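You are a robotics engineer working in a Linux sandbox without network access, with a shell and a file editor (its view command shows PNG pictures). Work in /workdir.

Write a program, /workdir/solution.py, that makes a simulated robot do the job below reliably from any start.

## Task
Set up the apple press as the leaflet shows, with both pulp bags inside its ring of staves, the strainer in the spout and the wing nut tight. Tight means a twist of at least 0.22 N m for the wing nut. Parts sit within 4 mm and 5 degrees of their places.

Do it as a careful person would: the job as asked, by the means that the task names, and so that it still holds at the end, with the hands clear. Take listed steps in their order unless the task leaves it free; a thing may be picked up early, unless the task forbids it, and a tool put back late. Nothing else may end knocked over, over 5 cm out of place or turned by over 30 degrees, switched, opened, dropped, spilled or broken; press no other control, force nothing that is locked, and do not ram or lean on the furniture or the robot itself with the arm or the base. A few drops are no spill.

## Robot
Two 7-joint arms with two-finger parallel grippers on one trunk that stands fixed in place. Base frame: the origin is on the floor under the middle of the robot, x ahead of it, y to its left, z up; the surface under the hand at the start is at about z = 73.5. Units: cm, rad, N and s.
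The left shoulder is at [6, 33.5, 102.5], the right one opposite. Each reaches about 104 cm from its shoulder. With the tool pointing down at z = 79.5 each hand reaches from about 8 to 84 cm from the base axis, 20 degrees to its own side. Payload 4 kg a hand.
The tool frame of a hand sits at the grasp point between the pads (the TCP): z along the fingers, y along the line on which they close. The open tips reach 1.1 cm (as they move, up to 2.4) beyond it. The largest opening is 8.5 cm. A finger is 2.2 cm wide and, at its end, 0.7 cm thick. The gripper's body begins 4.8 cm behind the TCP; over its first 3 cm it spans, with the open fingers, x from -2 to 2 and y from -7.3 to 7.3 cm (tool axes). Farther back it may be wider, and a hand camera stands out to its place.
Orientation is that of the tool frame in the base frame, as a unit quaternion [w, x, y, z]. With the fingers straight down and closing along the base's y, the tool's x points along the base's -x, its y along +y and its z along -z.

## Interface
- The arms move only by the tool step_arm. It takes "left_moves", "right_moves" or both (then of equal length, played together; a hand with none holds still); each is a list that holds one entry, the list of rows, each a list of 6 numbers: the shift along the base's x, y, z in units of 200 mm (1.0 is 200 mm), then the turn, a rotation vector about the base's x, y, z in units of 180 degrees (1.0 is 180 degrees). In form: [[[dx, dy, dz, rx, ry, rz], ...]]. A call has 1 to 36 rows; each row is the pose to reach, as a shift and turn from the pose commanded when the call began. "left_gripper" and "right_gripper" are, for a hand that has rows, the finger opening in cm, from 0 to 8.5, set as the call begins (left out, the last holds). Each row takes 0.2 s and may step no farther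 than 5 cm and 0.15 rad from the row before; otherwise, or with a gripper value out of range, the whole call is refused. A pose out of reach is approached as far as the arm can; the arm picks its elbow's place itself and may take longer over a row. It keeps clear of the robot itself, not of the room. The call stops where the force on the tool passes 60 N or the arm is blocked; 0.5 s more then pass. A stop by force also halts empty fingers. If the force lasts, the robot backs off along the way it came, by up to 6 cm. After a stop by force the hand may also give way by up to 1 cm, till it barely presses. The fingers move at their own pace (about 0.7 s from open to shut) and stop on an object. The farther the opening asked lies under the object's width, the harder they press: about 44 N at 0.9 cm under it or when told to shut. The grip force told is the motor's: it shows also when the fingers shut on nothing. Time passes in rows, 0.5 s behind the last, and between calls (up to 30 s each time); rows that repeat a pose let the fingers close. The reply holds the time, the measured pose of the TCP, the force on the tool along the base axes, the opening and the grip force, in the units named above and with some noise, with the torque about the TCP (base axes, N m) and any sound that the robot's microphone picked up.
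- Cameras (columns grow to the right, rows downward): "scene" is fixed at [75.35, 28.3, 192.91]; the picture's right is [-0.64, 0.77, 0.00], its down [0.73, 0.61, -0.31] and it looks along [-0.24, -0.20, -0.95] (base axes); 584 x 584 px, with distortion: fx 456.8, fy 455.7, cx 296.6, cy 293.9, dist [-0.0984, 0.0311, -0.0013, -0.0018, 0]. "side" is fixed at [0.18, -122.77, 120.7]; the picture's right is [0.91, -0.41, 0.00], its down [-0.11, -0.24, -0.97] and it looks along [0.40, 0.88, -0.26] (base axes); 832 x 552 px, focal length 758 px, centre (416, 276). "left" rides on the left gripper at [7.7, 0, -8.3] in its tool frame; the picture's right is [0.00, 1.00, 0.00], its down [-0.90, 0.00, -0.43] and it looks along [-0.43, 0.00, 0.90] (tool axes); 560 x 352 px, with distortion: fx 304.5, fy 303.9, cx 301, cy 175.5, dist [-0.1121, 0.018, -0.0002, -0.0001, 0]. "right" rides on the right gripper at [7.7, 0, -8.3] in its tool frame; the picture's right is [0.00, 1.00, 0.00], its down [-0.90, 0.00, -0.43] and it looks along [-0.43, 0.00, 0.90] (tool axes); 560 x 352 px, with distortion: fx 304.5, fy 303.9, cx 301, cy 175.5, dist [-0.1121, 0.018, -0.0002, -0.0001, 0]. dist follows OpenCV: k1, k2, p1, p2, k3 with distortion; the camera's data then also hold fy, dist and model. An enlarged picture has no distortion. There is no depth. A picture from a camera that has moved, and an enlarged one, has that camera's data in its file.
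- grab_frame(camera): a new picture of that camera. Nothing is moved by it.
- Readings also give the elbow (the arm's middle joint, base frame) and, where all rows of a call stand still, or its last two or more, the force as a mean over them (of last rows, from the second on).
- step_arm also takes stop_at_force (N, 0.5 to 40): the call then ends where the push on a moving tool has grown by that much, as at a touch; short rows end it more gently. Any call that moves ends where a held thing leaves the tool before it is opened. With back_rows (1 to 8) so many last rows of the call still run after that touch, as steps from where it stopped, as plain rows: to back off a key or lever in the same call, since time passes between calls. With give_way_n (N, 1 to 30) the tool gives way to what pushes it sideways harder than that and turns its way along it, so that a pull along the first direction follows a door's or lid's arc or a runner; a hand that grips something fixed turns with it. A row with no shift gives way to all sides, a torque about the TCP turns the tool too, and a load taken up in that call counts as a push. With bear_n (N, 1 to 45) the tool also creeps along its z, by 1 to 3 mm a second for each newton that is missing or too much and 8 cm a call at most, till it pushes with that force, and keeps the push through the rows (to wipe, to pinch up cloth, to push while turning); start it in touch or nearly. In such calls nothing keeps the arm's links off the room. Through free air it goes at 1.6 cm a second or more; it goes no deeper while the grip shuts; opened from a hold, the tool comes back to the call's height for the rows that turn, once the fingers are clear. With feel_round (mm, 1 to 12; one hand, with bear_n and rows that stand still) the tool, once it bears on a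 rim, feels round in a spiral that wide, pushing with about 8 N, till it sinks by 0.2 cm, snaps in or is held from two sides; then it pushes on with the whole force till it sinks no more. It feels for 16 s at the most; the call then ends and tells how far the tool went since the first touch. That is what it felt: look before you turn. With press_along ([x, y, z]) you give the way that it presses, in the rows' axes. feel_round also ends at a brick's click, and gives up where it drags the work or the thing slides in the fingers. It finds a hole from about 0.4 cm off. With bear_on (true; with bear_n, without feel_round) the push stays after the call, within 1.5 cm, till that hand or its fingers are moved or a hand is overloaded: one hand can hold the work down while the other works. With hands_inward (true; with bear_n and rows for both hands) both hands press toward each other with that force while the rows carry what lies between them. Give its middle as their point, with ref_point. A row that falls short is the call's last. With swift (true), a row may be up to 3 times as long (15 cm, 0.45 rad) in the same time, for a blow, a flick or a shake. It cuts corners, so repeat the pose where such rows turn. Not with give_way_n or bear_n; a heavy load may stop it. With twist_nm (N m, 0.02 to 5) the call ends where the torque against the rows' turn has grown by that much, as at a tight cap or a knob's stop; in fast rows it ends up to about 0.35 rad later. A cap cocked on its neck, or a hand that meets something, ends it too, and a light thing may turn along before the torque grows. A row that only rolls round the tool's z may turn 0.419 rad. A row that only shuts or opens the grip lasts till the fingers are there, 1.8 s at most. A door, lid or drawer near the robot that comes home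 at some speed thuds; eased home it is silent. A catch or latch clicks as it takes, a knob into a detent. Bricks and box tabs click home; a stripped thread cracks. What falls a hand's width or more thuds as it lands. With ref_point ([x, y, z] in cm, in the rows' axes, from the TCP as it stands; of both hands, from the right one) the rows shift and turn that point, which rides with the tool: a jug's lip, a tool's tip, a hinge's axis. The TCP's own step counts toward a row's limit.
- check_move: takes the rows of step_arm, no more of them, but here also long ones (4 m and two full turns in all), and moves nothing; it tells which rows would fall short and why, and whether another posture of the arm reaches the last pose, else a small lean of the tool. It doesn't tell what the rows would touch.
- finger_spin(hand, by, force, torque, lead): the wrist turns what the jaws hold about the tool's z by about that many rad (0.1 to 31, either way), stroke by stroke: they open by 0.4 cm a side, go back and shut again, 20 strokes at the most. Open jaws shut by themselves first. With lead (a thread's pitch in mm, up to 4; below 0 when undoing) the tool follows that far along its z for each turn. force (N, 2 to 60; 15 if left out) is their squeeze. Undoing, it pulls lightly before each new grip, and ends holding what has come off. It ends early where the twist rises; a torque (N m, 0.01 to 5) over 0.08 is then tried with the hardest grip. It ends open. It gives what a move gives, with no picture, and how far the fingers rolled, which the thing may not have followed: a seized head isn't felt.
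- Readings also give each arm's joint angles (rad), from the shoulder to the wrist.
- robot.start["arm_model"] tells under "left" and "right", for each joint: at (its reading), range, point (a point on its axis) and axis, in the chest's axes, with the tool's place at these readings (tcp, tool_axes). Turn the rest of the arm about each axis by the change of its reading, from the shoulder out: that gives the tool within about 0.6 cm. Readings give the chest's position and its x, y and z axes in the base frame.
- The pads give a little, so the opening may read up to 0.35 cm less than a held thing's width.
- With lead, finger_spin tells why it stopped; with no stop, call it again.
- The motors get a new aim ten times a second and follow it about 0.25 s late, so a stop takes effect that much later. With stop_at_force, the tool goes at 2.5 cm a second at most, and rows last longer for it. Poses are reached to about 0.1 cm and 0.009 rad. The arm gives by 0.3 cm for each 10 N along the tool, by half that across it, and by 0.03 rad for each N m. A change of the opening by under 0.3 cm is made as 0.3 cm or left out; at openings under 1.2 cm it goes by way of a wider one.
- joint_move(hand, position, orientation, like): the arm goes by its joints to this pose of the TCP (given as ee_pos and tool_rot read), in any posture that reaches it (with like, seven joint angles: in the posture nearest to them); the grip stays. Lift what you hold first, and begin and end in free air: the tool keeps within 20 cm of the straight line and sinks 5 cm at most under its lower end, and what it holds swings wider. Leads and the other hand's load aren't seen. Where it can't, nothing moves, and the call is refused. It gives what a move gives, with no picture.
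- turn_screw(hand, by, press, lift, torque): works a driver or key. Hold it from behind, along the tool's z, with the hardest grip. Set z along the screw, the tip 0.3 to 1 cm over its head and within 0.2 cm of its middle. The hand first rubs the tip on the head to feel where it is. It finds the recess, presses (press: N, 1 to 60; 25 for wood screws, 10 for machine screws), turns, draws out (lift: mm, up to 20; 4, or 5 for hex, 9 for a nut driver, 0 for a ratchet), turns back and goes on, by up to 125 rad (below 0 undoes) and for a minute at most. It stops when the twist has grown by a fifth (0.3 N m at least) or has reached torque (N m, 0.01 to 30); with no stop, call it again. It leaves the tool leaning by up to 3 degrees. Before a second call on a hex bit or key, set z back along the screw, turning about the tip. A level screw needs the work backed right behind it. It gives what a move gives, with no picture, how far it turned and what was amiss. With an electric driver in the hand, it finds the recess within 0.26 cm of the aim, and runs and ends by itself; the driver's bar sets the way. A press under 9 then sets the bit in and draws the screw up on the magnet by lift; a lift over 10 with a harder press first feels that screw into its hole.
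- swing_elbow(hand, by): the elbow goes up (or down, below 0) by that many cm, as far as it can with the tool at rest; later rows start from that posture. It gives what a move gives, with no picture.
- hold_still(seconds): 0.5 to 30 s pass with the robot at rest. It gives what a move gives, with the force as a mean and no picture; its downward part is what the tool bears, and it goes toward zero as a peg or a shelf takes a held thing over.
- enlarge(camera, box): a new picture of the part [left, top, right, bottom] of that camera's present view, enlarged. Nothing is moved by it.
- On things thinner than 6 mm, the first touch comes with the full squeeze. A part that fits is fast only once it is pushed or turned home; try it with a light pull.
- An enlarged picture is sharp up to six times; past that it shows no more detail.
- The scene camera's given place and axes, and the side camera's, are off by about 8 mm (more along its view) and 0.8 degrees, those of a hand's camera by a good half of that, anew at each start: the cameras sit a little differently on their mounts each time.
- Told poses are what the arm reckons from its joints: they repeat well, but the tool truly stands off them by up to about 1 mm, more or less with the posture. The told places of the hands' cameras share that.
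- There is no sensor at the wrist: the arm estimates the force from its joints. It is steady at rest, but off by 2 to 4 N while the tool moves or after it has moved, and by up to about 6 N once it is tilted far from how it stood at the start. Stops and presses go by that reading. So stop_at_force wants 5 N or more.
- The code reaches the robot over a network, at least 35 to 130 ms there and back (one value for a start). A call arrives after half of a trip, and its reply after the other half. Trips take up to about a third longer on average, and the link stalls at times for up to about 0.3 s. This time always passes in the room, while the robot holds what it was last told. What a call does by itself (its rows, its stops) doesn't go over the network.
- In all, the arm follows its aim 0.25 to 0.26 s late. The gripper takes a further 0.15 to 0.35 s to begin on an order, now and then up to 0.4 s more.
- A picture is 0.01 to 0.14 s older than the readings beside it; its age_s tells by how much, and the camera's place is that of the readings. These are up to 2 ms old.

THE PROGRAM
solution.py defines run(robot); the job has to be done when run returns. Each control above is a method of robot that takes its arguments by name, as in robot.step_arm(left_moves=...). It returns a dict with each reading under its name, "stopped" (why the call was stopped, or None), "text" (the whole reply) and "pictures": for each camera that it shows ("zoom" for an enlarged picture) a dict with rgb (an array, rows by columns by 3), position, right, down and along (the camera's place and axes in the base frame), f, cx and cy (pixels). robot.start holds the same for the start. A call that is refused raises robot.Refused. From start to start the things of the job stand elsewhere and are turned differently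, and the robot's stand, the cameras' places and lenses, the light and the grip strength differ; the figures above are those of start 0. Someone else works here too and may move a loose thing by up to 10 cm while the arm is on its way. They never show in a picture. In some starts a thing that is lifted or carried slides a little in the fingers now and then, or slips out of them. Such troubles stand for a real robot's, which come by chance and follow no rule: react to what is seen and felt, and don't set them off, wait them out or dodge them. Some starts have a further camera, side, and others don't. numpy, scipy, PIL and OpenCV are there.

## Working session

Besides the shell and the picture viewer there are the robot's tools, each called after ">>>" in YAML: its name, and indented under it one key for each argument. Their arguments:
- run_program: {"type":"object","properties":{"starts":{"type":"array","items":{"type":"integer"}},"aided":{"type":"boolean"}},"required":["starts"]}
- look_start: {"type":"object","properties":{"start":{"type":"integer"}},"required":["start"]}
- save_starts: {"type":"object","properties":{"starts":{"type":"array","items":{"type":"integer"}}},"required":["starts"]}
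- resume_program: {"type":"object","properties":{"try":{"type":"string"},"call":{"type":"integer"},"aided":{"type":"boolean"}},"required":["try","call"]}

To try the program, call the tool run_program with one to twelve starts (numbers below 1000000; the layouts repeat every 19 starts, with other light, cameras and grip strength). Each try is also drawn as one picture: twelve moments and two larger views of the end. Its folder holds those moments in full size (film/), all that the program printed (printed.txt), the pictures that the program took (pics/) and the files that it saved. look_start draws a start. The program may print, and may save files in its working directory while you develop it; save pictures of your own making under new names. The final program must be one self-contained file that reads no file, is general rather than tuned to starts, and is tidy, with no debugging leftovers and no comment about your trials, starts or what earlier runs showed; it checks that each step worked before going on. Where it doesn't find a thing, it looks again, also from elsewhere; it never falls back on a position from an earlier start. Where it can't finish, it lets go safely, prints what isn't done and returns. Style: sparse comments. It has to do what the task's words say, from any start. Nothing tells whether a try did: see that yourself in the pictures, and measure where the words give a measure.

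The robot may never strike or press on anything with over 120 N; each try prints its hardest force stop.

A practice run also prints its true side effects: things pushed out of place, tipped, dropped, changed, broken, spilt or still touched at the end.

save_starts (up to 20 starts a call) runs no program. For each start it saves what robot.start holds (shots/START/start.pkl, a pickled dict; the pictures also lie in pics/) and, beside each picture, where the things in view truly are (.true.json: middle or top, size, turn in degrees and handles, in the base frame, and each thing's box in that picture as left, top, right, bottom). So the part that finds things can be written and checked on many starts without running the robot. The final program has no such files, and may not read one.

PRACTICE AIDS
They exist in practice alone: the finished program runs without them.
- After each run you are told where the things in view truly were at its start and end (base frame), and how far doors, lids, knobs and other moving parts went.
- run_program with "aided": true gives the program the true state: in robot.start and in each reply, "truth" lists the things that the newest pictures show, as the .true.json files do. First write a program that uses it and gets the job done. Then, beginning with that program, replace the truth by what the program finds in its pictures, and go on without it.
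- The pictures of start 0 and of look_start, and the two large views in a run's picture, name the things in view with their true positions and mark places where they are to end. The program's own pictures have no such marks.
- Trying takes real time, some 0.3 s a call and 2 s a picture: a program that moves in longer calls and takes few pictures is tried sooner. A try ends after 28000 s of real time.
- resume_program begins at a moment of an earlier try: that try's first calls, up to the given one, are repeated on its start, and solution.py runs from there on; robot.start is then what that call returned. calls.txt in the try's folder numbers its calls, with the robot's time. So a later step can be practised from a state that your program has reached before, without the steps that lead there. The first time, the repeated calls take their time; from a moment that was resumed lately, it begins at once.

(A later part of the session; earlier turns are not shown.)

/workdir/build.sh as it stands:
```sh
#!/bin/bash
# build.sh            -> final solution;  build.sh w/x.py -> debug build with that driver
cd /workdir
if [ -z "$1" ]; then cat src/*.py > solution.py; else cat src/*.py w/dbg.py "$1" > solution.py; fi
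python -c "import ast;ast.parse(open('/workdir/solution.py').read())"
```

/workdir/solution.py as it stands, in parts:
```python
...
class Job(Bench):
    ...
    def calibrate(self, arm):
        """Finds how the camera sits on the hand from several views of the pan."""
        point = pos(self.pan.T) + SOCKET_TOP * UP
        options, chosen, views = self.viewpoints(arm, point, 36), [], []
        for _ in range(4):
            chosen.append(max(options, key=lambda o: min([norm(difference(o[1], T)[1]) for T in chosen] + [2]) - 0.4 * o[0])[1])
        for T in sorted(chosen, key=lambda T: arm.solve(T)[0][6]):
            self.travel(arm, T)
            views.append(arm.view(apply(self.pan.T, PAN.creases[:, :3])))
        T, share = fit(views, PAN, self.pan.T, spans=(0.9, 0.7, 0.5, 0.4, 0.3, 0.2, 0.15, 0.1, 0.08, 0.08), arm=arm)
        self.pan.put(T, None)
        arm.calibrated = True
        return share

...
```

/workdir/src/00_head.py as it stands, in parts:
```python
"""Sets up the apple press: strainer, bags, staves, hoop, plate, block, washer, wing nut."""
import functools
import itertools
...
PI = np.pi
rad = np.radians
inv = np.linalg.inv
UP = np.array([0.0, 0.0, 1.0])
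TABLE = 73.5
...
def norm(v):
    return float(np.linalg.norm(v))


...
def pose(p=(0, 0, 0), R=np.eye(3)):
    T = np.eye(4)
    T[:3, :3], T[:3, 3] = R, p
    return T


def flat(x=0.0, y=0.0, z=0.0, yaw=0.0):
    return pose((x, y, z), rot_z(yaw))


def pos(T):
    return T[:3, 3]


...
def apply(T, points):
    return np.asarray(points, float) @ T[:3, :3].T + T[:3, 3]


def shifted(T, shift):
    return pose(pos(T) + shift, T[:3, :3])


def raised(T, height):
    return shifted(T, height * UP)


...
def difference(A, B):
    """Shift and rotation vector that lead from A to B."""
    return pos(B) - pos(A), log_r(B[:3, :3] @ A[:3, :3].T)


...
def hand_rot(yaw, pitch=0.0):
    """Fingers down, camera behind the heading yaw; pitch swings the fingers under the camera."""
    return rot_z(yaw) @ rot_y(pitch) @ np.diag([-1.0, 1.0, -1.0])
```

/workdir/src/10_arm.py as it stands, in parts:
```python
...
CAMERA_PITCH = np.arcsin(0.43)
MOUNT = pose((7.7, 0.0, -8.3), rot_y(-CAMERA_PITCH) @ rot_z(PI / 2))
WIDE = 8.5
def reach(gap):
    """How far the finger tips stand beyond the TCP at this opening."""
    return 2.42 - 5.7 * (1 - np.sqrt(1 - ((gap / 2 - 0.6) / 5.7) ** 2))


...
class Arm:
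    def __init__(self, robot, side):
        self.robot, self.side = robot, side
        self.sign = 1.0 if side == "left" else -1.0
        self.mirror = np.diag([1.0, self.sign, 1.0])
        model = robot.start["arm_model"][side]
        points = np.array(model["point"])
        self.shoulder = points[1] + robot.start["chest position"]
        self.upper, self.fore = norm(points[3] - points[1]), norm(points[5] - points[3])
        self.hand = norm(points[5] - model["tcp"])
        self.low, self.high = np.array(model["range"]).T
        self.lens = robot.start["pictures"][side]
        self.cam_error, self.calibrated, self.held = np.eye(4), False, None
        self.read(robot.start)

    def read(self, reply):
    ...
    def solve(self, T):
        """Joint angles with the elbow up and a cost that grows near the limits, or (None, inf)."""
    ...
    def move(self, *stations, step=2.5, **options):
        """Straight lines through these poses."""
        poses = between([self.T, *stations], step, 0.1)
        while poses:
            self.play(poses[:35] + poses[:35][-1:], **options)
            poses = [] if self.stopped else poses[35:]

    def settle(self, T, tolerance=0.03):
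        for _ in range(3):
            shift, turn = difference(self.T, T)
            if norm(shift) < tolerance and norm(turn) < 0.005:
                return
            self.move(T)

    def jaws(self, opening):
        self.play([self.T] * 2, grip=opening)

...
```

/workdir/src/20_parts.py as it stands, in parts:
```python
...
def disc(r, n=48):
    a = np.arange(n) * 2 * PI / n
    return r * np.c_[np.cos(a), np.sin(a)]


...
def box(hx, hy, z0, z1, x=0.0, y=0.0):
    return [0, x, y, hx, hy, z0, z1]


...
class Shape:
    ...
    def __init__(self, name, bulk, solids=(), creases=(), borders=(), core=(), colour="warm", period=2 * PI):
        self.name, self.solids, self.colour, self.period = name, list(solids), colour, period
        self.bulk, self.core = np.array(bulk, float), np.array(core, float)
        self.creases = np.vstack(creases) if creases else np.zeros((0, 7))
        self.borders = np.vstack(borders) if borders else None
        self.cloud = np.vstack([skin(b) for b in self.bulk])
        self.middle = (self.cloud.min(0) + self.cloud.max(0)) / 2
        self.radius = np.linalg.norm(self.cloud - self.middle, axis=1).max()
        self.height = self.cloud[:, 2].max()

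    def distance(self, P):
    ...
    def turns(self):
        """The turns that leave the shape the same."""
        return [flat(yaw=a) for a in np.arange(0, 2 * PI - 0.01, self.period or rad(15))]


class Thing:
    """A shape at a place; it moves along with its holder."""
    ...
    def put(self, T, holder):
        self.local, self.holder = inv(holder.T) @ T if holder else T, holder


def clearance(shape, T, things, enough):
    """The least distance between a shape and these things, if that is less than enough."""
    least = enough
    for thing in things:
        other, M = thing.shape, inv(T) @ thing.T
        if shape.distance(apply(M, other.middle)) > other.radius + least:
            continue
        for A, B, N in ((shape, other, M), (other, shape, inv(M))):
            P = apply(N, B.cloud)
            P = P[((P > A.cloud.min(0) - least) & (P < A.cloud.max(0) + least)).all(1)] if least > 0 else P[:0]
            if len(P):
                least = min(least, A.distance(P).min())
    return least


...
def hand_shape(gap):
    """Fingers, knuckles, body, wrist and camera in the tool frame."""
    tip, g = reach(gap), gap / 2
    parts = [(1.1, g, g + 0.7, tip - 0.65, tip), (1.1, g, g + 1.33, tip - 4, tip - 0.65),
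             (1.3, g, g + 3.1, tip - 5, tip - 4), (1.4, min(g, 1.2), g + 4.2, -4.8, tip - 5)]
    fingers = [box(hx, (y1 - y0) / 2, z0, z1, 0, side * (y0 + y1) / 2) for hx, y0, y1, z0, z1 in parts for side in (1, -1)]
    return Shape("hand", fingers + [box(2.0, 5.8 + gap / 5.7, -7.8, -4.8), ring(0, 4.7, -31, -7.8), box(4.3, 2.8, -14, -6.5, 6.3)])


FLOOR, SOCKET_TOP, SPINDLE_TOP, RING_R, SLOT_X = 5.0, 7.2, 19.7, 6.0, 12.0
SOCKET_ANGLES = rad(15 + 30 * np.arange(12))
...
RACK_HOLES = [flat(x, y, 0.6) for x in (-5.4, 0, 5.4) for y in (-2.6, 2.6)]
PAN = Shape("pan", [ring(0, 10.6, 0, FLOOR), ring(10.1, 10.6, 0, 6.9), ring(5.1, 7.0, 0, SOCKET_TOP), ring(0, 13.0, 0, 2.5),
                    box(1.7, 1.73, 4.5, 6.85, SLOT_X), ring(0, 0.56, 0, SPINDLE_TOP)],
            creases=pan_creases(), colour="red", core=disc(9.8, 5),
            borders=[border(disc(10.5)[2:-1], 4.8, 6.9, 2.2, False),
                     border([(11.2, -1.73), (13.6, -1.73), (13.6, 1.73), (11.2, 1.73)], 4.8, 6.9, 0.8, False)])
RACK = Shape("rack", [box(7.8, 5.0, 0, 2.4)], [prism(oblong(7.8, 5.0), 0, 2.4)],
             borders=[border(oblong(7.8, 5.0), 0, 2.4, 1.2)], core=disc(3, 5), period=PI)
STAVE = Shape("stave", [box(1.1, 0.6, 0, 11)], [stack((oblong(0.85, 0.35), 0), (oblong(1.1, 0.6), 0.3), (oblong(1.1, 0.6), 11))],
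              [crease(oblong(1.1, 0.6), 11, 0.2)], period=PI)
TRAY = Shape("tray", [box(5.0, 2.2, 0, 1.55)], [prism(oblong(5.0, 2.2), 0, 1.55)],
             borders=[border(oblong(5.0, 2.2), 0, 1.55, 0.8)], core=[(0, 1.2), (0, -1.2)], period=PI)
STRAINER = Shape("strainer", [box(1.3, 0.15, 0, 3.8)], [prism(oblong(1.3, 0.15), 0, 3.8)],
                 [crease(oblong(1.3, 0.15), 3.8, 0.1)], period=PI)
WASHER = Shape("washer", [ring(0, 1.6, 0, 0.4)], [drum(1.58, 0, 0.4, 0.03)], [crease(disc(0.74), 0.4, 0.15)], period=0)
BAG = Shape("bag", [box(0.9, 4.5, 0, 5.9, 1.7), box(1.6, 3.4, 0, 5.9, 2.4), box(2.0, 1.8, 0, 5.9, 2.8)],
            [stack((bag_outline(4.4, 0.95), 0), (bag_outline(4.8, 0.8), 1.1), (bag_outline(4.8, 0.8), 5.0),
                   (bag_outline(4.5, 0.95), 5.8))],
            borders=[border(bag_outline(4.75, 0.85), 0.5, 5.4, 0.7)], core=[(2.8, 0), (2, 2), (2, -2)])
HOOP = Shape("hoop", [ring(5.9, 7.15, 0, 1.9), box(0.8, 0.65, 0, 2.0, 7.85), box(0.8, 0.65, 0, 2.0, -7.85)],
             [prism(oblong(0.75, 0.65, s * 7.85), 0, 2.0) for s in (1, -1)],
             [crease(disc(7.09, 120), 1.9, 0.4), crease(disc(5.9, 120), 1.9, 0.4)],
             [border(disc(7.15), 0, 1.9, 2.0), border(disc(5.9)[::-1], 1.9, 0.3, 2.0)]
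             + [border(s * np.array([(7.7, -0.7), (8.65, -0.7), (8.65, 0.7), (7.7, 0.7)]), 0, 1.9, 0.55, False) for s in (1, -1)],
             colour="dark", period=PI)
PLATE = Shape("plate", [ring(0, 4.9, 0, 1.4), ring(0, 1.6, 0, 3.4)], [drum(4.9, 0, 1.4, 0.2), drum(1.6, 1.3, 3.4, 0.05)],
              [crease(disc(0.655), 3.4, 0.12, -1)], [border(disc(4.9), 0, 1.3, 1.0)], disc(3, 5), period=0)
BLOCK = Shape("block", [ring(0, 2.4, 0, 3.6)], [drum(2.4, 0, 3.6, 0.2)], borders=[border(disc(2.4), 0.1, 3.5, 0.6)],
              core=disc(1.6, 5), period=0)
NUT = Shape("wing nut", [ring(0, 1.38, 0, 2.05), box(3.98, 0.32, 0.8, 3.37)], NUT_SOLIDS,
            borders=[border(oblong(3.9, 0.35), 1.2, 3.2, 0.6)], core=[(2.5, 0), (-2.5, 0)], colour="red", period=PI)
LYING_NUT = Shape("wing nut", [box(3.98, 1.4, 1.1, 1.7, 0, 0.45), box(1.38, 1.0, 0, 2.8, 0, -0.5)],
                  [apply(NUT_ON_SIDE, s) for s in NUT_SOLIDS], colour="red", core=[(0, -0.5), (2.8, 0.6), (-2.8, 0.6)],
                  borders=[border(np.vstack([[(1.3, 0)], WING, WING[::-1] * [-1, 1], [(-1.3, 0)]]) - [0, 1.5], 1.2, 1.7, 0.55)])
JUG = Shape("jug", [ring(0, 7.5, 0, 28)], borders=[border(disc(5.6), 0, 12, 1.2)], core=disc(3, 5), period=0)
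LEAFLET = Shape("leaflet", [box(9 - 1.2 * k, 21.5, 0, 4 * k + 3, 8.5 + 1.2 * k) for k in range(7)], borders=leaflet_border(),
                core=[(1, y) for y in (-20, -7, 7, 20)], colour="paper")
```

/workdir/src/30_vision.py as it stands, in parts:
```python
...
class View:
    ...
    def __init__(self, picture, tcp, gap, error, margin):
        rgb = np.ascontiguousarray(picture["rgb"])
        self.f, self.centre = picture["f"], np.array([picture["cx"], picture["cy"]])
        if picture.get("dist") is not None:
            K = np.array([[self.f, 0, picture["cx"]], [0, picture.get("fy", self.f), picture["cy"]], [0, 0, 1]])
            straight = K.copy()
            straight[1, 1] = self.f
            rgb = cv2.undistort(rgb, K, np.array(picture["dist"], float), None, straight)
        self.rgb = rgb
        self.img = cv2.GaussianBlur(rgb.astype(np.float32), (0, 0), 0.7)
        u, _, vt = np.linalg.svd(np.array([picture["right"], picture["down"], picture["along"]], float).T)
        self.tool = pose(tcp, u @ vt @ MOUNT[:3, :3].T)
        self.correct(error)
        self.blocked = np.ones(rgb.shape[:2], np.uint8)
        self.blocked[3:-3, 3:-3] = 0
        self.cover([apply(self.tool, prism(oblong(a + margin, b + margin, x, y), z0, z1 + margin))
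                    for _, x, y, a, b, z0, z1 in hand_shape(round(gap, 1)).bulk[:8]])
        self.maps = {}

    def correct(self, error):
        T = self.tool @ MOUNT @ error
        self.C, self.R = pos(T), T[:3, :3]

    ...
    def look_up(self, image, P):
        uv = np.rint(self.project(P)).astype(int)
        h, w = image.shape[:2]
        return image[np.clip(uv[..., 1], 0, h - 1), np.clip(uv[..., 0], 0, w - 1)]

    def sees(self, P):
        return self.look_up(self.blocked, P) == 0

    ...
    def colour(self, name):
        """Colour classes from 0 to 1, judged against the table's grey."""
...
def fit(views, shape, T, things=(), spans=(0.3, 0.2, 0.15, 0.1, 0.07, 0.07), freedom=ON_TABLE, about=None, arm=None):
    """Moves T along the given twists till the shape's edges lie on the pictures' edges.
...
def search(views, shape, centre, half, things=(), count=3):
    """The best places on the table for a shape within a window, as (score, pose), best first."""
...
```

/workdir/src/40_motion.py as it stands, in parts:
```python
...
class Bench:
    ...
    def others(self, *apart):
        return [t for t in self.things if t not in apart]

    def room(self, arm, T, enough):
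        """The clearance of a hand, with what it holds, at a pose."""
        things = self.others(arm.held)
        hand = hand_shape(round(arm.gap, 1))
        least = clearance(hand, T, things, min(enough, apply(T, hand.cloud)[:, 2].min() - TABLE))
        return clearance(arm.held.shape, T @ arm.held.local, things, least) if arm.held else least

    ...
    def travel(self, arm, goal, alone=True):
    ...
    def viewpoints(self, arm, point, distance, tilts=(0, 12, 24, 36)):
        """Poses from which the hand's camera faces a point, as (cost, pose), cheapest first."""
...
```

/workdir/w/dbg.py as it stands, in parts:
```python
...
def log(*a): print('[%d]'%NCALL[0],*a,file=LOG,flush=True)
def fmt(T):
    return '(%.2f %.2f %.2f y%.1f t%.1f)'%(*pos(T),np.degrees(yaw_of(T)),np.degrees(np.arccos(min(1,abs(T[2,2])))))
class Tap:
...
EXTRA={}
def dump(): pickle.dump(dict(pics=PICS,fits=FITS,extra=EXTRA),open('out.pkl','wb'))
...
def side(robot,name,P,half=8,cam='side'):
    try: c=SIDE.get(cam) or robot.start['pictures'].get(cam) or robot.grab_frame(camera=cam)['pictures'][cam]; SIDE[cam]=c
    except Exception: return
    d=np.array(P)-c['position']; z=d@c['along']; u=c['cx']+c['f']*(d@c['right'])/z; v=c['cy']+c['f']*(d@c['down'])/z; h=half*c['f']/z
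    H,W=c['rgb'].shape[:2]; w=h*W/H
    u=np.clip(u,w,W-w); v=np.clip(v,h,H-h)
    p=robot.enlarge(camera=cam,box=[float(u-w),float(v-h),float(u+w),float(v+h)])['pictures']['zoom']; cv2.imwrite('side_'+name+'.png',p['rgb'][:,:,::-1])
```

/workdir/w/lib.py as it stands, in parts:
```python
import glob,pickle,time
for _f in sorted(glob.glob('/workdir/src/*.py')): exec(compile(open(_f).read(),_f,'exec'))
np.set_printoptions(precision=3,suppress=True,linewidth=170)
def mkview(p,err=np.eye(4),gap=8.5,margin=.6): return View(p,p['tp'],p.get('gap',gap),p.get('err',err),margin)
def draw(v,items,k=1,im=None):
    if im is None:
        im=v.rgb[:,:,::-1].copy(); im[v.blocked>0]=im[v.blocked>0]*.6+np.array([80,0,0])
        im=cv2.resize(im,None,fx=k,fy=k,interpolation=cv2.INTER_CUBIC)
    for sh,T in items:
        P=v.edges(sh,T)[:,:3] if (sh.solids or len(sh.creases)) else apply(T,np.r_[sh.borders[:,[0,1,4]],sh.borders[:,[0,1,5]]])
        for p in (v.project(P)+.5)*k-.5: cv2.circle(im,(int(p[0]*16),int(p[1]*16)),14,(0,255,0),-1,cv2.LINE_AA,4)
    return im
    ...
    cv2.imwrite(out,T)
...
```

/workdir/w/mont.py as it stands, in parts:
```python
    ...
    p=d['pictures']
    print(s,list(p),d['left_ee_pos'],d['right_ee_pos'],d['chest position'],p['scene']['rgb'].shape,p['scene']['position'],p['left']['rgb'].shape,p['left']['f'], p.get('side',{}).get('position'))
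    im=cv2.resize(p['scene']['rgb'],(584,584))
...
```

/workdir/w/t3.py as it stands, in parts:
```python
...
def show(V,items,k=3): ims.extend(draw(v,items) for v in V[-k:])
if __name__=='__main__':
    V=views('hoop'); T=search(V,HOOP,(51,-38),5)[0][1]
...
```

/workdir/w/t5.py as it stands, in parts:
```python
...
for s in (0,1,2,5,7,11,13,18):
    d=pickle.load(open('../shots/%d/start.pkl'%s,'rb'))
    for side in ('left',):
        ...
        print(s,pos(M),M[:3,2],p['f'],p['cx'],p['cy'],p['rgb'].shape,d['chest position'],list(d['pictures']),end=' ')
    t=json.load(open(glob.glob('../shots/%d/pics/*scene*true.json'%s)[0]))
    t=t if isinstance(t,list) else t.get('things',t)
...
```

View /workdir/w/a.png

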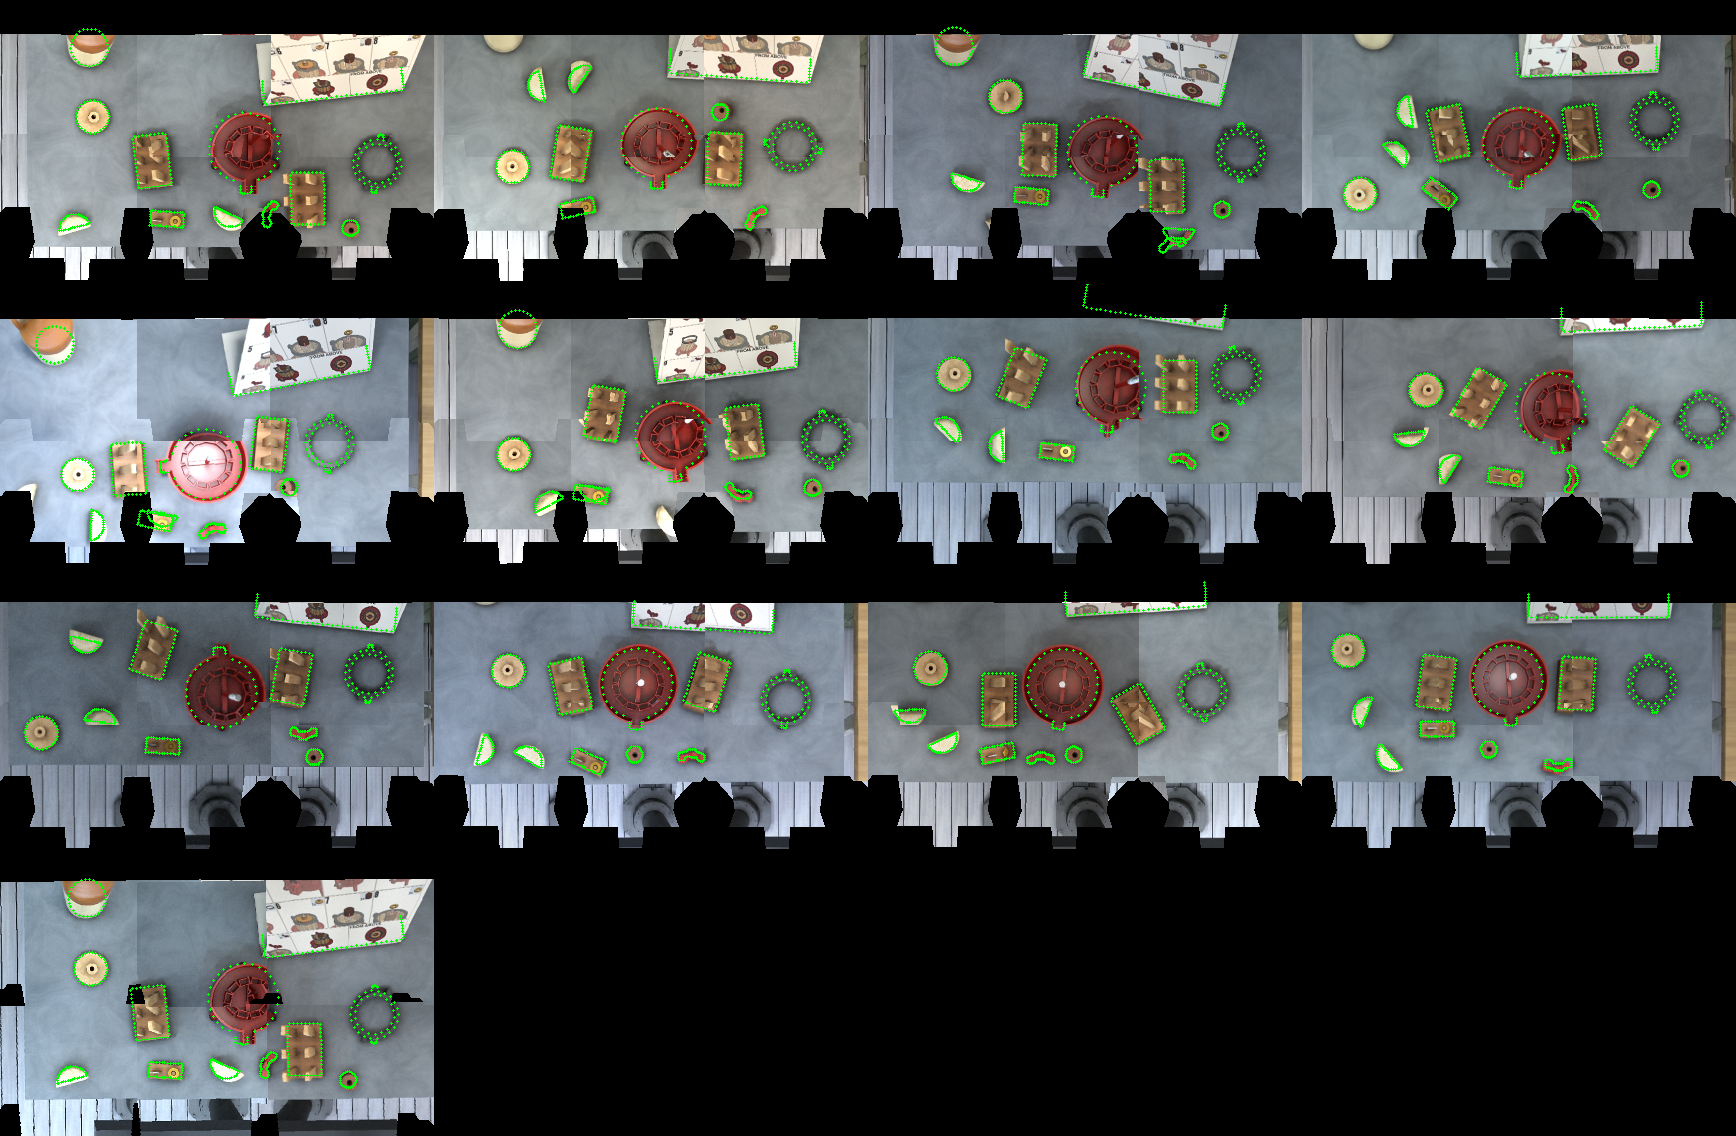

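```bash
cd /workdir && cat > src/45_grasps.py <<'E'


# ---------------------------------------------------------------- grasps

Grasp = collections.namedtuple("Grasp", "tool width before after cost")
Plan = collections.namedtuple("Plan", "cost arm thing grasp start goal")


def grasps(point, yaw, pad, width, before, after, pitches, cost=0.0):
    """Tool poses in a part's frame with the point pad behind the tips; before and after are openings."""
    out = []
    for pitch in rad(pitches):
        R = hand_rot(yaw, pitch)
        tool = pose(point - R[:, 2] * (reach(width) - pad), R)
        out.append(Grasp(tool, width, before, after, cost + 1.5 * pitch ** 2 + 0.3 * abs(pitch)))
    return out


LEANS = (0, -10, 10, -20, 20, -30, 30, -40, 40, 50)
GRASPS = {
    STRAINER: grasps((0, 0, 3.15), 0, 0.6, 0.3, 1.8, 1.5, LEANS[:7]),
    STAVE: grasps((0, 0, 10.0), 0, 1.0, 1.2, 2.6, 1.9, LEANS) + grasps((0, 0, 10.35), 0, 0.7, 1.2, 2.6, 1.9, LEANS[3:], 0.5)
    + grasps((0, 0, 10.0), PI / 2, 1.0, 2.2, 3.4, 2.9, LEANS, 1.5),
    BAG: [g for side in (1, -1) for way in (1, -1) for off in (1.9, 2.3) for g in
          grasps((2.78, side * off, 4.7), way * PI / 2, 1.0, 3.9, 5.6, 4.25, -side * way * np.array([12, 20, 28, 36]), off - 1.9)],
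    HOOP: [g for yaw in (0, PI) for x in (8.35, 8.6) for g in grasps((x, 0, 1.0), yaw, 0.6, 1.3, 2.8, 2.2, LEANS, 2 * (x - 8.35))],
    PLATE: grasps((0, 0, 2.7), 0, 0.7, 3.2, 4.6, 3.9, LEANS),
    BLOCK: grasps((0, 0, 2.5), 0, 1.0, 4.8, 6.4, 5.6, LEANS),
    WASHER: grasps((0, 0, 0.2), 0, 0.35, 3.2, 4.4, 4.0, LEANS[:7]),
    LYING_NUT: [g for way in (1, -1) for g in
                grasps((0, 0.67, 1.45), way * PI / 2, 0.55, 7.96, WIDE, WIDE, way * np.array([25, 30, 35, 55, 60, 65]))],
    NUT: grasps((0, 0, 1.25), 0, 0.9, 2.76, 4.0, 3.6, (0,)),
}


def hand_room(gap, T, things, enough):
    hand = hand_shape(round(gap, 1))
    return clearance(hand, T, things, min(enough, apply(T, hand.cloud)[:, 2].min() - TABLE))


def shaft(shape, T, things):
    """How far a part has to rise from this pose to be clear of the other things."""
    return next((h + 1 for h in range(26, 2, -1) if clearance(shape, raised(T, h), things, 1.2) < 1.2), 3)


def plan_move(arms, thing, goals, things):
    """The cheapest way to take a part and set it at one of the goal poses, or None."""
    shape = thing.shape
    starts = [thing.T @ turn for turn in shape.turns()]
    shafts = functools.lru_cache(None)(lambda i: shaft(shape, goals[i], things))

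    def best_end(arm, grasp, poses, gap, rise, bound):
        best = bound, None
        costs = [arm.solve(T @ grasp.tool)[1] for T in poses]
        for i in np.argsort(costs):
            if costs[i] >= best[0]:
                break
            tool = poses[i] @ grasp.tool
            cost = max(costs[i], arm.solve(raised(tool, rise(i)))[1])
            room = hand_room(gap, tool, things, 0.8) if cost < best[0] else 0
            if room > 0.08 and cost + 2.5 * (0.8 - room) < best[0]:
                best = cost + 2.5 * (0.8 - room), poses[i]
        return best

    best = Plan(12.0, *[None] * 5)
    for grasp, arm in itertools.product(sorted(GRASPS[shape], key=lambda g: g.cost), arms):
        if grasp.cost < best.cost and clearance(hand_shape(grasp.before), grasp.tool, [Thing(shape, np.eye(4))], 1) > 0.04:
            taking, start = best_end(arm, grasp, starts, grasp.before, lambda i: 5, best.cost - grasp.cost)
            if start is not None:
                setting, goal = best_end(arm, grasp, goals, grasp.after, shafts, best.cost - grasp.cost - taking)
                if goal is not None:
                    best = Plan(grasp.cost + taking + setting, arm, thing, grasp, start, goal)
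    return best if best.arm else None
E
sed -i 's/^import functools/import collections\nimport functools/' src/00_head.py
python - <<'E'
s=open('/workdir/src/40_motion.py').read()
s=s.replace('''        hand = hand_shape(round(arm.gap, 1))
        least = clearance(hand, T, things, min(enough, apply(T, hand.cloud)[:, 2].min() - TABLE))
''','''        least = hand_room(arm.gap, T, things, enough)
''')
open('/workdir/src/40_motion.py','w').write(s)
s=open('/workdir/src/20_parts.py').read()
s=s.replace('box(4.3, 2.8, -14, -6.5, 6.3)','box(4.5, 3.0, -14, -5.7, 6.5)')
s=s.replace('''        self.middle = (self.cloud.min(0) + self.cloud.max(0)) / 2
''','''        self.low, self.high = self.cloud.min(0), self.cloud.max(0)
        self.middle = (self.low + self.high) / 2
''').replace('''        self.height = self.cloud[:, 2].max()
''','').replace('''            P = P[((P > A.cloud.min(0) - least) & (P < A.cloud.max(0) + least)).all(1)] if least > 0 else P[:0]
            if len(P):
''','''            P = P[((P > A.low - least) & (P < A.high + least)).all(1)]
            if len(P) and least > 0:
''')
open('/workdir/src/20_parts.py','w').write(s)
E
cat > src/50_job.py <<'E'


# ---------------------------------------------------------------- finding the parts

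TABLE_WINDOW = (52, 12), (32, 66)
BACK_WINDOW = (85, 15), (25, 60)


class Scene(Bench):
    def survey(self):
        """Pictures of the whole table from above, with the arms that took them."""
        rows, views = [(41, 15), (52, 4), (66, 0)], []
        for arm, y, stops in ((self.right, -26, rows), (self.left, 16, rows), (self.left, 52, rows[::-1])):
            if arm.gap < WIDE - 0.3:
                arm.jaws(WIDE)
            for x, back in stops:
                R = hand_rot(PI, CAMERA_PITCH - rad(back))
                self.travel(arm, pose(np.array([x, y, 120]) - R @ pos(MOUNT), R))
                views.append((arm, arm.view()))
        return views

    def calibrate(self, arm):
        """Finds how the camera sits on the hand from several views of the pan."""
        options, chosen, views = self.viewpoints(arm, pos(self.pan.T) + SOCKET_TOP * UP, 38, (15, 25, 35)), [], []
        for _ in range(5):
            chosen.append(max(options, key=lambda o: min([norm(difference(o[1], T)[1]) for T in chosen] + [2]) - 0.2 * o[0])[1])
        for T in sorted(chosen, key=lambda T: arm.solve(T)[0][6]):
            self.travel(arm, T)
            views.append(arm.view(apply(self.pan.T, PAN.creases[:, :3])))
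        T, share = fit(views, PAN, self.pan.T, spans=(0.9, 0.7, 0.5, 0.4, 0.3, 0.2, 0.15, 0.1, 0.08, 0.08), arm=arm)
        self.pan.put(T, None)
        arm.calibrated = True

    def add(self, shape, local, holder=None):
        self.things.append(Thing(shape, local, holder))
        return self.things[-1]

    def take_stock(self):
        survey = self.survey()
        views = [view for _, view in survey]
        self.pan = self.add(PAN, search(views, PAN, *TABLE_WINDOW)[0][1])
        for arm in self.arms:
            self.calibrate(arm)
        for arm, view in survey:
            view.correct(arm.cam_error)
        for shape in (LEAFLET, RACK, RACK, PLATE, TRAY, LYING_NUT, BAG, BAG, JUG, HOOP, BLOCK):
            found = search(views, shape, *(BACK_WINDOW if shape in (LEAFLET, JUG) else TABLE_WINDOW), self.things)
            if found and found[0][0] > 0.3:
                thing = self.add(shape, found[0][1])
                if shape is RACK:
                    for hole in RACK_HOLES:
                        self.add(STAVE, hole, thing)
                if shape is TRAY:
                    ends = [apply(thing.T, np.c_[disc(1.2, 12) + [x, 0], np.full(12, 2.8)]) for x in (-2.6, 2.6)]
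                    if np.argmax([sum((v.look_up(v.colour("yellow"), P) * v.sees(P)).sum() for v in views) for P in ends]):
                        thing.put(thing.T @ flat(yaw=PI), None)
                    self.add(STRAINER, flat(2.6, 0, 0.4), thing)
                    self.add(WASHER, flat(-2.6, 0, 2.4), thing)

    def every(self, shape):
        return [t for t in self.things if t.shape is shape]

    def look_at(self, thing, arm):
        """A close look from above."""
        point = thing.middle
        self.travel(arm, self.viewpoints(arm, point, 34)[0][1])
        view = arm.view(apply(thing.T, thing.shape.cloud * [1.3, 1.3, 1]))
        T, share = fit([view], thing.shape, thing.T, self.others(thing))
        thing.put(T, thing.holder)


# ---------------------------------------------------------------- the job

class Job(Scene):
    def take(self, plan):
        arm, thing, grasp = plan.arm, plan.thing, plan.grasp
        thing.put(plan.start, thing.holder)
        if abs(arm.gap - grasp.before) > 0.3:
            arm.jaws(grasp.before)
        rise = 5.0
        self.travel(arm, raised(thing.T @ grasp.tool, rise))
        view = arm.view(apply(thing.T, thing.shape.cloud))
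        T, share = fit([view], thing.shape, thing.T, self.others(thing), (0.2, 0.15, 0.1, 0.07, 0.05, 0.05))
        thing.put(T, thing.holder)
        tool = T @ grasp.tool
        arm.settle(raised(tool, rise))
        arm.move(tool, stop_at_force=9)
        arm.settle(tool, 0.05)
        arm.jaws(max(0, grasp.width - 1.5))
        shift = inv(arm.T) @ T
        arm.held = thing
        thing.holder, thing.local = arm, shifted(inv(grasp.tool), (pos(shift) - pos(inv(grasp.tool))) * [1, 0, 1])
        arm.move(raised(arm.T, rise), step=1.2)

    def check_hold(self, arm, site=None):
        thing, R = arm.held, arm.T[:3, :3]
        points = apply(thing.T, thing.shape.cloud)
        view = arm.view(points if site is None else np.vstack([points, site]))
        freedom = np.vstack([np.c_[R.T, np.zeros((3, 3))], np.r_[0, 0, 0, R[:, 1]]])
        T, share = fit([view], thing.shape, thing.T, self.others(thing), (0.2, 0.15, 0.1, 0.07, 0.05, 0.05), freedom, pos(arm.T))
        return view

    def set_down(self, plan, entry, holder):
        arm, thing, grasp = plan.arm, plan.thing, plan.grasp
        local = inv(holder.T) @ plan.goal if holder else plan.goal

        def tool():
            return (holder.T @ local if holder else local) @ inv(thing.local)

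        self.travel(arm, raised(tool(), shaft(thing.shape, plan.goal, self.others(thing))))
        site = apply(plan.goal, thing.shape.cloud * [1.5, 1.5, 0]) + entry * UP
        view = self.check_hold(arm, site)
        if holder is self.pan:
            T, share = fit([view], PAN, holder.T, self.others(holder), (0.15, 0.1, 0.07, 0.05, 0.05))
            holder.put(T, None)
        arm.move(raised(tool(), entry + 0.6), stop_at_force=9)
        arm.settle(raised(tool(), entry + 0.5))
        arm.move(raised(tool(), -self.extra), stop_at_force=7)
        self.note(arm, thing, tool())
        arm.jaws(grasp.after)
        arm.held = None
        thing.holder, thing.local = holder, local
        arm.move(raised(arm.T, 5), step=1.2)
        view = arm.view(apply(thing.T, thing.shape.cloud))
        T, share = fit([view], thing.shape, thing.T, self.others(thing), (0.3, 0.2, 0.15, 0.1, 0.07, 0.05), np.eye(6)[[0, 1, 2, 5]])

    def plan(self, thing, seats):
        goals = [self.pan.T @ seat @ turn for seat in seats for turn in thing.shape.turns()]
        return plan_move(self.arms, thing, goals, self.others(thing))

    def strain(self, point):
        return min(norm((point - arm.shoulder)[:2]) for arm in self.arms)

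    def next_stave(self, seat):
        plans = []
        for rack in self.every(RACK):
            staves = sorted((t for t in self.every(STAVE) if t.holder is rack), key=lambda t: -self.strain(t.middle))
            plans += itertools.islice(filter(None, (self.plan(t, [seat]) for t in staves)), 1)
        return min(plans, key=lambda p: p.cost, default=None)

    def stave_seats(self):
        seats = [flat(yaw=a) @ flat(RING_R, 0, FLOOR, PI / 2) for a in SOCKET_ANGLES]
        return sorted(seats, key=lambda seat: -self.strain(pos(self.pan.T @ seat)))
E
cat > w/p1.py <<'E'
from lib import *
import json,sys
class R: pass
def world(s):
    r=R(); r.start=pickle.load(open('../shots/%d/start.pkl'%s,'rb')); j=Job(r)
    t=json.load(open(glob.glob('../shots/%d/pics/*scene*true.json'%s)[0])); t=t if isinstance(t,list) else t.get('things',t)
    seen={}
    for f in glob.glob('../shots/%d/pics/*true.json'%s):
        t=json.load(open(f)); t=t if isinstance(t,list) else t['things']
        for i in t: seen[(i['name'],tuple(i['centre']))]=i
    t=list(seen.values())
    p=[i for i in t if 'pan' in i['name']][0]; j.pan=j.add(PAN,flat(*p['centre'][:2],TABLE,rad(p['yaw']-90))@flat(-1.2))
    st=[i for i in t if 'stave' in i['name']]; racks={}
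    for i in st:
        k=i['centre'][1]>j.pan.T[1,3]
        if k not in racks: racks[k]=j.add(RACK,flat(*np.mean([a['centre'][:2] for a in st if (a['centre'][1]>j.pan.T[1,3])==k],0),TABLE,rad(i['yaw'])))
        j.add(STAVE,np.eye(4)).put(flat(*i['centre'][:2],74.1,rad(i['yaw'])),racks[k])
    for i in t:
        if 'bag' in i['name']: j.add(BAG,flat(*i['centre'][:2],TABLE,rad(i['yaw']))@flat(-2.85))
        if 'strainer' in i['name']: j.add(STRAINER,flat(*i['centre'][:2],73.9,rad(i['yaw'])))
    return j
def do(j,p):
    if p is None: print('NONE',end=' '); return
    g=p.grasp; pitch=np.degrees(np.arctan2(np.sign(g.tool[2,0])*np.hypot(*g.tool[:2,2]),-g.tool[2,2]))
    print('%s%d%s:%.1f'%(p.arm.side[0],round(pitch),'w' if g.width==2.2 else '',p.cost),end=' '); p.thing.put(p.goal,j.pan)
if __name__=='__main__':
  for s in map(int,sys.argv[1:]):
    j=world(s); t0=time.time(); print(s,len(j.every(STAVE)),end=' ')
    do(j,j.plan(j.every(STRAINER)[0],[flat(SLOT_X,0,FLOOR,PI/2)]))
    seats=[flat(0,0,FLOOR,PI/2),flat(0,0,FLOOR,-PI/2)]
    for b in j.every(BAG):
        p=j.plan(b,seats); do(j,p)
        if p: seats=[x for x in seats if not np.allclose(j.pan.T@x,p.goal)]
    print('|',end=' ')
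    for seat in j.stave_seats(): do(j,j.next_stave(seat))
    print('%.0fs'%(time.time()-t0),flush=True)
E
cd w && python p1.py $(seq 0 18)
```

```text
0 12 r0:0.4 NONE NONE | r40:0.9 l10:1.3 r0:1.4 l0:1.3 r0:1.2 l0:1.2 r0:1.2 l0:1.3 l0:1.2 l0:1.2 l0:1.2 l0:1.3 2s
1 12 l0:1.1 NONE NONE | l40:1.0 l0:1.3 l0:1.2 l0:1.2 l0:1.3 l0:1.2 l0:1.2 r0:1.3 l0:1.2 l0:1.2 l0:1.3 l0:1.2 2s
2 12 l0:0.5 NONE NONE | l40:0.9 r0:1.3 l0:1.2 l0:1.3 l0:1.2 l0:1.2 l0:1.2 l0:1.3 l0:1.2 l0:1.2 l0:1.3 l0:1.2 2s
3 12 l0:0.4 NONE NONE | l40:0.9 l0:1.3 l0:1.2 l0:1.2 l0:1.3 l0:1.2 l0:1.2 r0:1.3 l0:1.2 r0:1.3 l0:1.3 l0:1.2 2s
4 12 l0:0.4 NONE NONE | l40:1.0 l0:1.3 l0:1.2 l0:1.2 l0:1.3 l0:1.2 l0:1.2 r0:1.3 l0:1.2 r0:1.2 l0:1.3 l0:1.3 2s
5 12 r10:1.0 NONE NONE | l40:1.0 l0:1.2 l0:1.2 l0:1.2 r0:1.2 l0:1.3 r0:1.3 l0:1.3 l0:1.3 l0:1.3 l-10:1.4 l-10:1.4 2s
6 12 r0:0.7 NONE NONE | l40:0.9 r0:1.3 l0:1.2 r0:1.2 l0:1.3 l0:1.2 l0:1.3 l0:1.2 l0:1.2 r0:1.3 l0:1.2 r0:1.3 2s
7 12 l0:0.4 NONE NONE | r40:1.0 l40:2.3 r20:1.6 l20:1.6 r20:1.6 l10:1.4 r-20:1.6 l10:1.4 l10:1.3 l-10:1.3 r20:1.6 r-20:1.6 2s
8 12 r0:0.4 NONE NONE | r40:0.9 l0:1.3 r0:1.3 l0:1.3 r0:1.2 l0:1.2 r0:1.2 l0:1.3 l0:1.2 r0:1.2 l0:1.3 r0:1.3 2s
9 12 l0:0.4 NONE NONE | l40:0.9 l20:1.6 r10:1.4 l10:1.4 r10:1.3 l10:1.3 r0:1.2 l0:1.2 r-40:1.0 l0:1.3 r0:1.3 l0:1.3 2s
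10 12 l0:1.4 NONE NONE | l40:0.9 l0:1.3 l0:1.2 l0:1.2 l0:1.3 r0:1.2 l0:1.2 r0:1.3 l0:1.2 l0:1.2 l0:1.3 l0:1.2 2s
11 12 l-20:1.7 NONE NONE | l40:0.9 r20:1.6 l20:1.6 r10:1.4 l20:1.6 l10:1.3 l10:1.3 l0:1.3 l0:1.2 r10:1.3 l-10:1.4 r10:1.3 2s
12 12 r0:0.4 NONE NONE | r40:0.9 l10:1.3 r10:1.4 l0:1.3 r0:1.2 l0:1.2 r0:1.2 l0:1.2 r-40:0.9 r0:1.3 r0:1.3 r0:1.2 2s
13 12 l0:0.4 NONE NONE | r40:0.9 l20:1.6 l20:1.6 l-10:1.3 l10:1.4 l10:1.3 l10:1.3 l20:1.6 l10:1.3 l10:1.4 l0:1.3 l0:1.3 1s
14 12 r10:1.0 NONE NONE | l40:1.0 l0:1.3 l0:1.2 l0:1.2 l0:1.3 l0:1.2 l0:1.2 l0:1.3 l0:1.2 r0:1.2 l0:1.3 l0:1.3 2s
15 12 l0:0.4 NONE NONE | l40:1.0 l10:1.5 l10:1.4 l-10:1.4 l-10:1.3 l0:1.2 l0:1.2 l0:1.2 l0:1.3 l0:1.3 l0:1.2 l0:1.2 2s
16 12 l0:0.4 NONE NONE | r40:1.0 r30:1.7 l-20:1.6 l10:1.5 l10:1.4 l10:1.3 l10:1.3 l0:1.3 l0:1.2 l-10:1.5 l0:1.3 l-10:1.3 2s
17 12 l0:0.5 NONE NONE | l40:0.9 l0:1.3 l0:1.2 l0:1.2 l0:1.3 l0:1.2 l0:1.2 l10:1.5 l0:1.2 l10:1.3 l0:1.3 l0:1.2 2s
18 12 NONE NONE NONE | r40:1.0 l30:1.7 r20:1.6 l10:1.5 r10:1.3 l10:1.3 r10:1.3 l10:1.4 l10:1.3 r10:1.3 r10:1.4 r10:1.3 2s
```

```bash
cd /workdir && python - <<'E'
s=open('src/45_grasps.py').read()
s=s.replace('-side * way * np.array','side * way * np.array').replace('cost + 1.5 * pitch ** 2 + 0.3 * abs(pitch)','cost + 2 * pitch ** 2 + 0.6 * abs(pitch)')
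s=s.replace('''            room = hand_room(gap, tool, things, 0.8) if cost < best[0] else 0
            if room > 0.08 and cost + 2.5 * (0.8 - room) < best[0]:
                best = cost + 2.5 * (0.8 - room), poses[i]''','''            room = hand_room(gap, tool, things, 0.8) if cost < best[0] else 0
            if room > 0.08 and cost + 4 * (0.8 - room) ** 2 < best[0]:
                best = cost + 4 * (0.8 - room) ** 2, poses[i]''')
open('src/45_grasps.py','w').write(s)
s=open('src/20_parts.py').read()
s=s.replace('''(1.3, g, g + 3.1, tip - 5, tip - 4), (1.4, min(g, 1.2), g + 4.2, -4.8, tip - 5)]''','''(1.3, g, g + 3.1, tip - 5, tip - 4), (1.4, min(g, 1.2), g + 3.7, tip - 5.8, tip - 5),
             (1.4, min(g, 1.2), g + 4.3, -4.8, tip - 5.8)]''')
open('src/20_parts.py','w').write(s)
s=open('src/30_vision.py').read()
s=s.replace('.bulk[:8]])','.bulk[:-3]])')
open('src/30_vision.py','w').write(s)
E
cd w && python p1.py 0 5 7 11 13 16 18; python -c "
from p1 import *
j=world(18); print(fmt(j.every(STRAINER)[0].T),fmt(j.pan.T),[fmt(b.T) for b in j.every(BAG)],[fmt(b.T) for b in j.every(RACK)])"
```

```text
0 12 r0:0.1 r-20:1.6 l-20:2.5 | l30:0.9 l20:1.1 r20:1.2 l20:1.1 l-20:1.1 l20:1.1 l-20:1.1 r20:1.1 l20:1.1 l-20:1.1 l20:1.1 l-10:1.3 2s
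5 12 r10:0.6 l-20:1.6 l-20:2.6 | l30:0.9 l-20:1.1 r20:1.1 l-20:1.2 r20:1.1 l20:1.2 r20:1.1 r-20:1.1 l-10:1.3 l-20:1.2 l-20:1.2 l-10:1.4 2s
7 12 l0:0.1 l-20:1.6 l-20:2.5 | r30:0.9 l40:2.5 r20:1.1 l20:1.1 r20:1.1 l20:1.1 l20:1.1 l20:1.1 l20:1.1 r20:1.6 r20:1.1 r-20:1.6 1s
11 12 l-20:1.6 l-20:2.0 l-20:2.5 | r30:0.9 r20:1.1 l-20:1.1 l20:1.1 l20:1.1 l20:1.1 l20:1.1 l20:1.1 r-20:1.1 l20:1.1 l20:1.1 r-10:1.3 2s
13 12 l0:0.1 l-20:1.6 l-20:2.6 | r30:1.2 l20:1.2 l-20:1.1 l20:1.1 l20:1.1 l20:1.1 l20:1.1 l20:1.1 l-20:1.1 l-20:1.1 l20:1.1 l-10:1.2 1s
16 12 l0:0.1 l-20:1.6 l-20:2.5 | r40:1.5 r30:1.7 l20:1.1 l-20:1.1 l20:1.1 l-20:1.1 l20:1.1 l20:1.1 l20:1.1 l-20:1.1 l20:1.1 l-10:1.2 1s
18 12 NONE l-20:1.6 l-20:2.7 | r30:0.9 l20:1.4 r20:1.1 l20:1.1 r20:1.1 l20:1.1 r-20:1.1 l20:1.1 l-20:1.1 l20:1.1 l-20:1.1 r-10:1.3 1s
(51.70 21.90 73.90 -89.0) (65.50 1.62 73.50 -179.0) ['(53.85 36.85 73.50 -177.0)', '(54.27 52.18 73.50 -110.0)'] ['(64.02 21.45 73.50 -6.0)', '(67.20 -16.95 73.50 5.0)']
```

```bash
cd /workdir && python - <<'E'
s=open('src/45_grasps.py').read()
s=s.replace('''    STRAINER: grasps((0, 0, 3.15), 0, 0.6, 0.3, 1.8, 1.5, LEANS[:7]),
    STAVE: grasps((0, 0, 10.0), 0, 1.0, 1.2, 2.6, 1.9, LEANS) + grasps((0, 0, 10.35), 0, 0.7, 1.2, 2.6, 1.9, LEANS[3:], 0.5)
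    + grasps((0, 0, 10.0), PI / 2, 1.0, 2.2, 3.4, 2.9, LEANS, 1.5),''','''    STRAINER: grasps((0, 0, 3.2), 0, 0.6, 0.3, 1.8, 1.5, LEANS) + grasps((0, 0, 3.2), PI / 2, 0.6, 2.6, 3.8, 3.3, LEANS, 3),
    STAVE: grasps((0, 0, 10.2), 0, 0.85, 1.2, 2.6, 1.9, LEANS) + grasps((0, 0, 10.2), PI / 2, 0.85, 2.2, 3.4, 2.9, LEANS, 1.5),''')
open('src/45_grasps.py','w').write(s)
s=open('src/50_job.py').read()
s+='''
    def run(self):
        self.take_stock()
        self.assemble()
'''
open('src/50_job.py','w').write(s)
E
cat >> w/dbg.py <<'E'
def state(j):
    names={v:n for n,v in globals().items() if isinstance(v,Shape)}
    idx=lambda h: None if h is None else h.side if isinstance(h,Arm) else j.things.index(h)
    return dict(things=[(names[t.shape],t.local,idx(t.holder)) for t in j.things],err={a.side:a.cam_error for a in j.arms},parked=[a.side for a in j.parked],
        model=j.robot.start['arm_model'],lens={a.side:{k:a.lens[k] for k in('f','cx','cy')} for a in j.arms})
def mark(j,name):
    EXTRA.setdefault('marks',{})[name]=(NCALL[0],state(j)); log('MARK',name)
def restore(robot,blob):
    import base64
    n,st=pickle.loads(base64.b64decode(blob)); NCALL[0]=n
    tap=Tap(robot); tap.start=dict(robot.start); tap.start['arm_model']=st['model']
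    tap.start['pictures']={s:dict(l,rgb=np.zeros((352,560,3))) for s,l in st['lens'].items()}
    if 'left_ee_pos' not in tap.start: tap.start.update({k:v for k,v in robot.hold_still(seconds=.5).items() if k!='pictures'}); NCALL[0]+=1
    j=Job(tap); arms={a.side:a for a in j.arms}
    j.things=[Thing(globals()[nm],loc) for nm,loc,h in st['things']]
    for t,(nm,loc,h) in zip(j.things,st['things']):
        t.holder=None if h is None else arms[h] if isinstance(h,str) else j.things[h]
        if isinstance(h,str): arms[h].held=t
    for s,a in arms.items(): a.cam_error=st['err'][s]; a.calibrated=True
    j.parked={arms[s] for s in st['parked']}; j.pan=j.things[0]
    return j
E
cat > w/e2.py <<'E'
def note(self,arm,thing,tool):
    log('PLACED',thing.shape.name,'off',pos(arm.T)-pos(tool),'part z',thing.T[2,3]-TABLE)
    side(self.robot,'%d_%s'%(NCALL[0],thing.shape.name[:4]),thing.middle,7)
Job.note=note; Job.extra=.5
def run(robot):
    j=Job(Tap(robot))
    try:
        j.take_stock(); mark(j,'stock')
        def go(p,entry):
            log('PLAN',p.thing.shape.name,p.arm.side,'%.1f'%p.cost,fmt(p.goal@p.grasp.tool)); j.take(p); j.set_down(p,entry,j.pan)
        j.look_at(j.every(TRAY)[0],j.left)
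        go(j.plan(j.every(STRAINER)[0],[flat(SLOT_X,0,FLOOR,PI/2)]),1.9); mark(j,'strainer')
        seats=[flat(0,0,FLOOR,PI/2),flat(0,0,FLOOR,-PI/2)]
        for b in j.every(BAG):
            j.look_at(b,j.left); p=j.plan(b,seats); seats=[x for x in seats if not np.allclose(j.pan.T@x,p.goal)]; go(p,2.2)
        mark(j,'bags')
        for r in j.every(RACK): j.look_at(r,j.left if r.T[1,3]>0 else j.right)
        for seat in j.stave_seats()[:2]: go(j.next_stave(seat),2.2)
        mark(j,'staves')
    finally: dump()
E
(cd w; python p1.py 0 7 18); ./build.sh w/e2.py
```

```text
0 12 r0:0.1 r-20:1.6 l-20:2.5 | l0:0.4 l10:0.4 r10:0.4 l0:0.4 r0:0.3 l0:0.3 r0:0.3 l0:0.4 l0:0.3 l0:0.3 l0:0.3 l0:0.4 1s
7 12 l0:0.1 l-20:1.6 l-20:2.5 | r30:0.9 l40:2.2 r20:0.9 l20:0.9 r20:0.9 l10:0.6 r10:0.8 l10:0.4 l10:0.4 l-10:0.4 r20:0.9 r10:0.9 1s
18 12 l0:3.0 l-20:1.6 l-20:2.7 | r30:0.9 l20:1.2 r20:0.9 l10:0.6 r10:0.4 l10:0.4 r10:0.4 l10:0.4 l10:0.4 l-10:0.4 r10:0.4 r-10:0.5 1s
```

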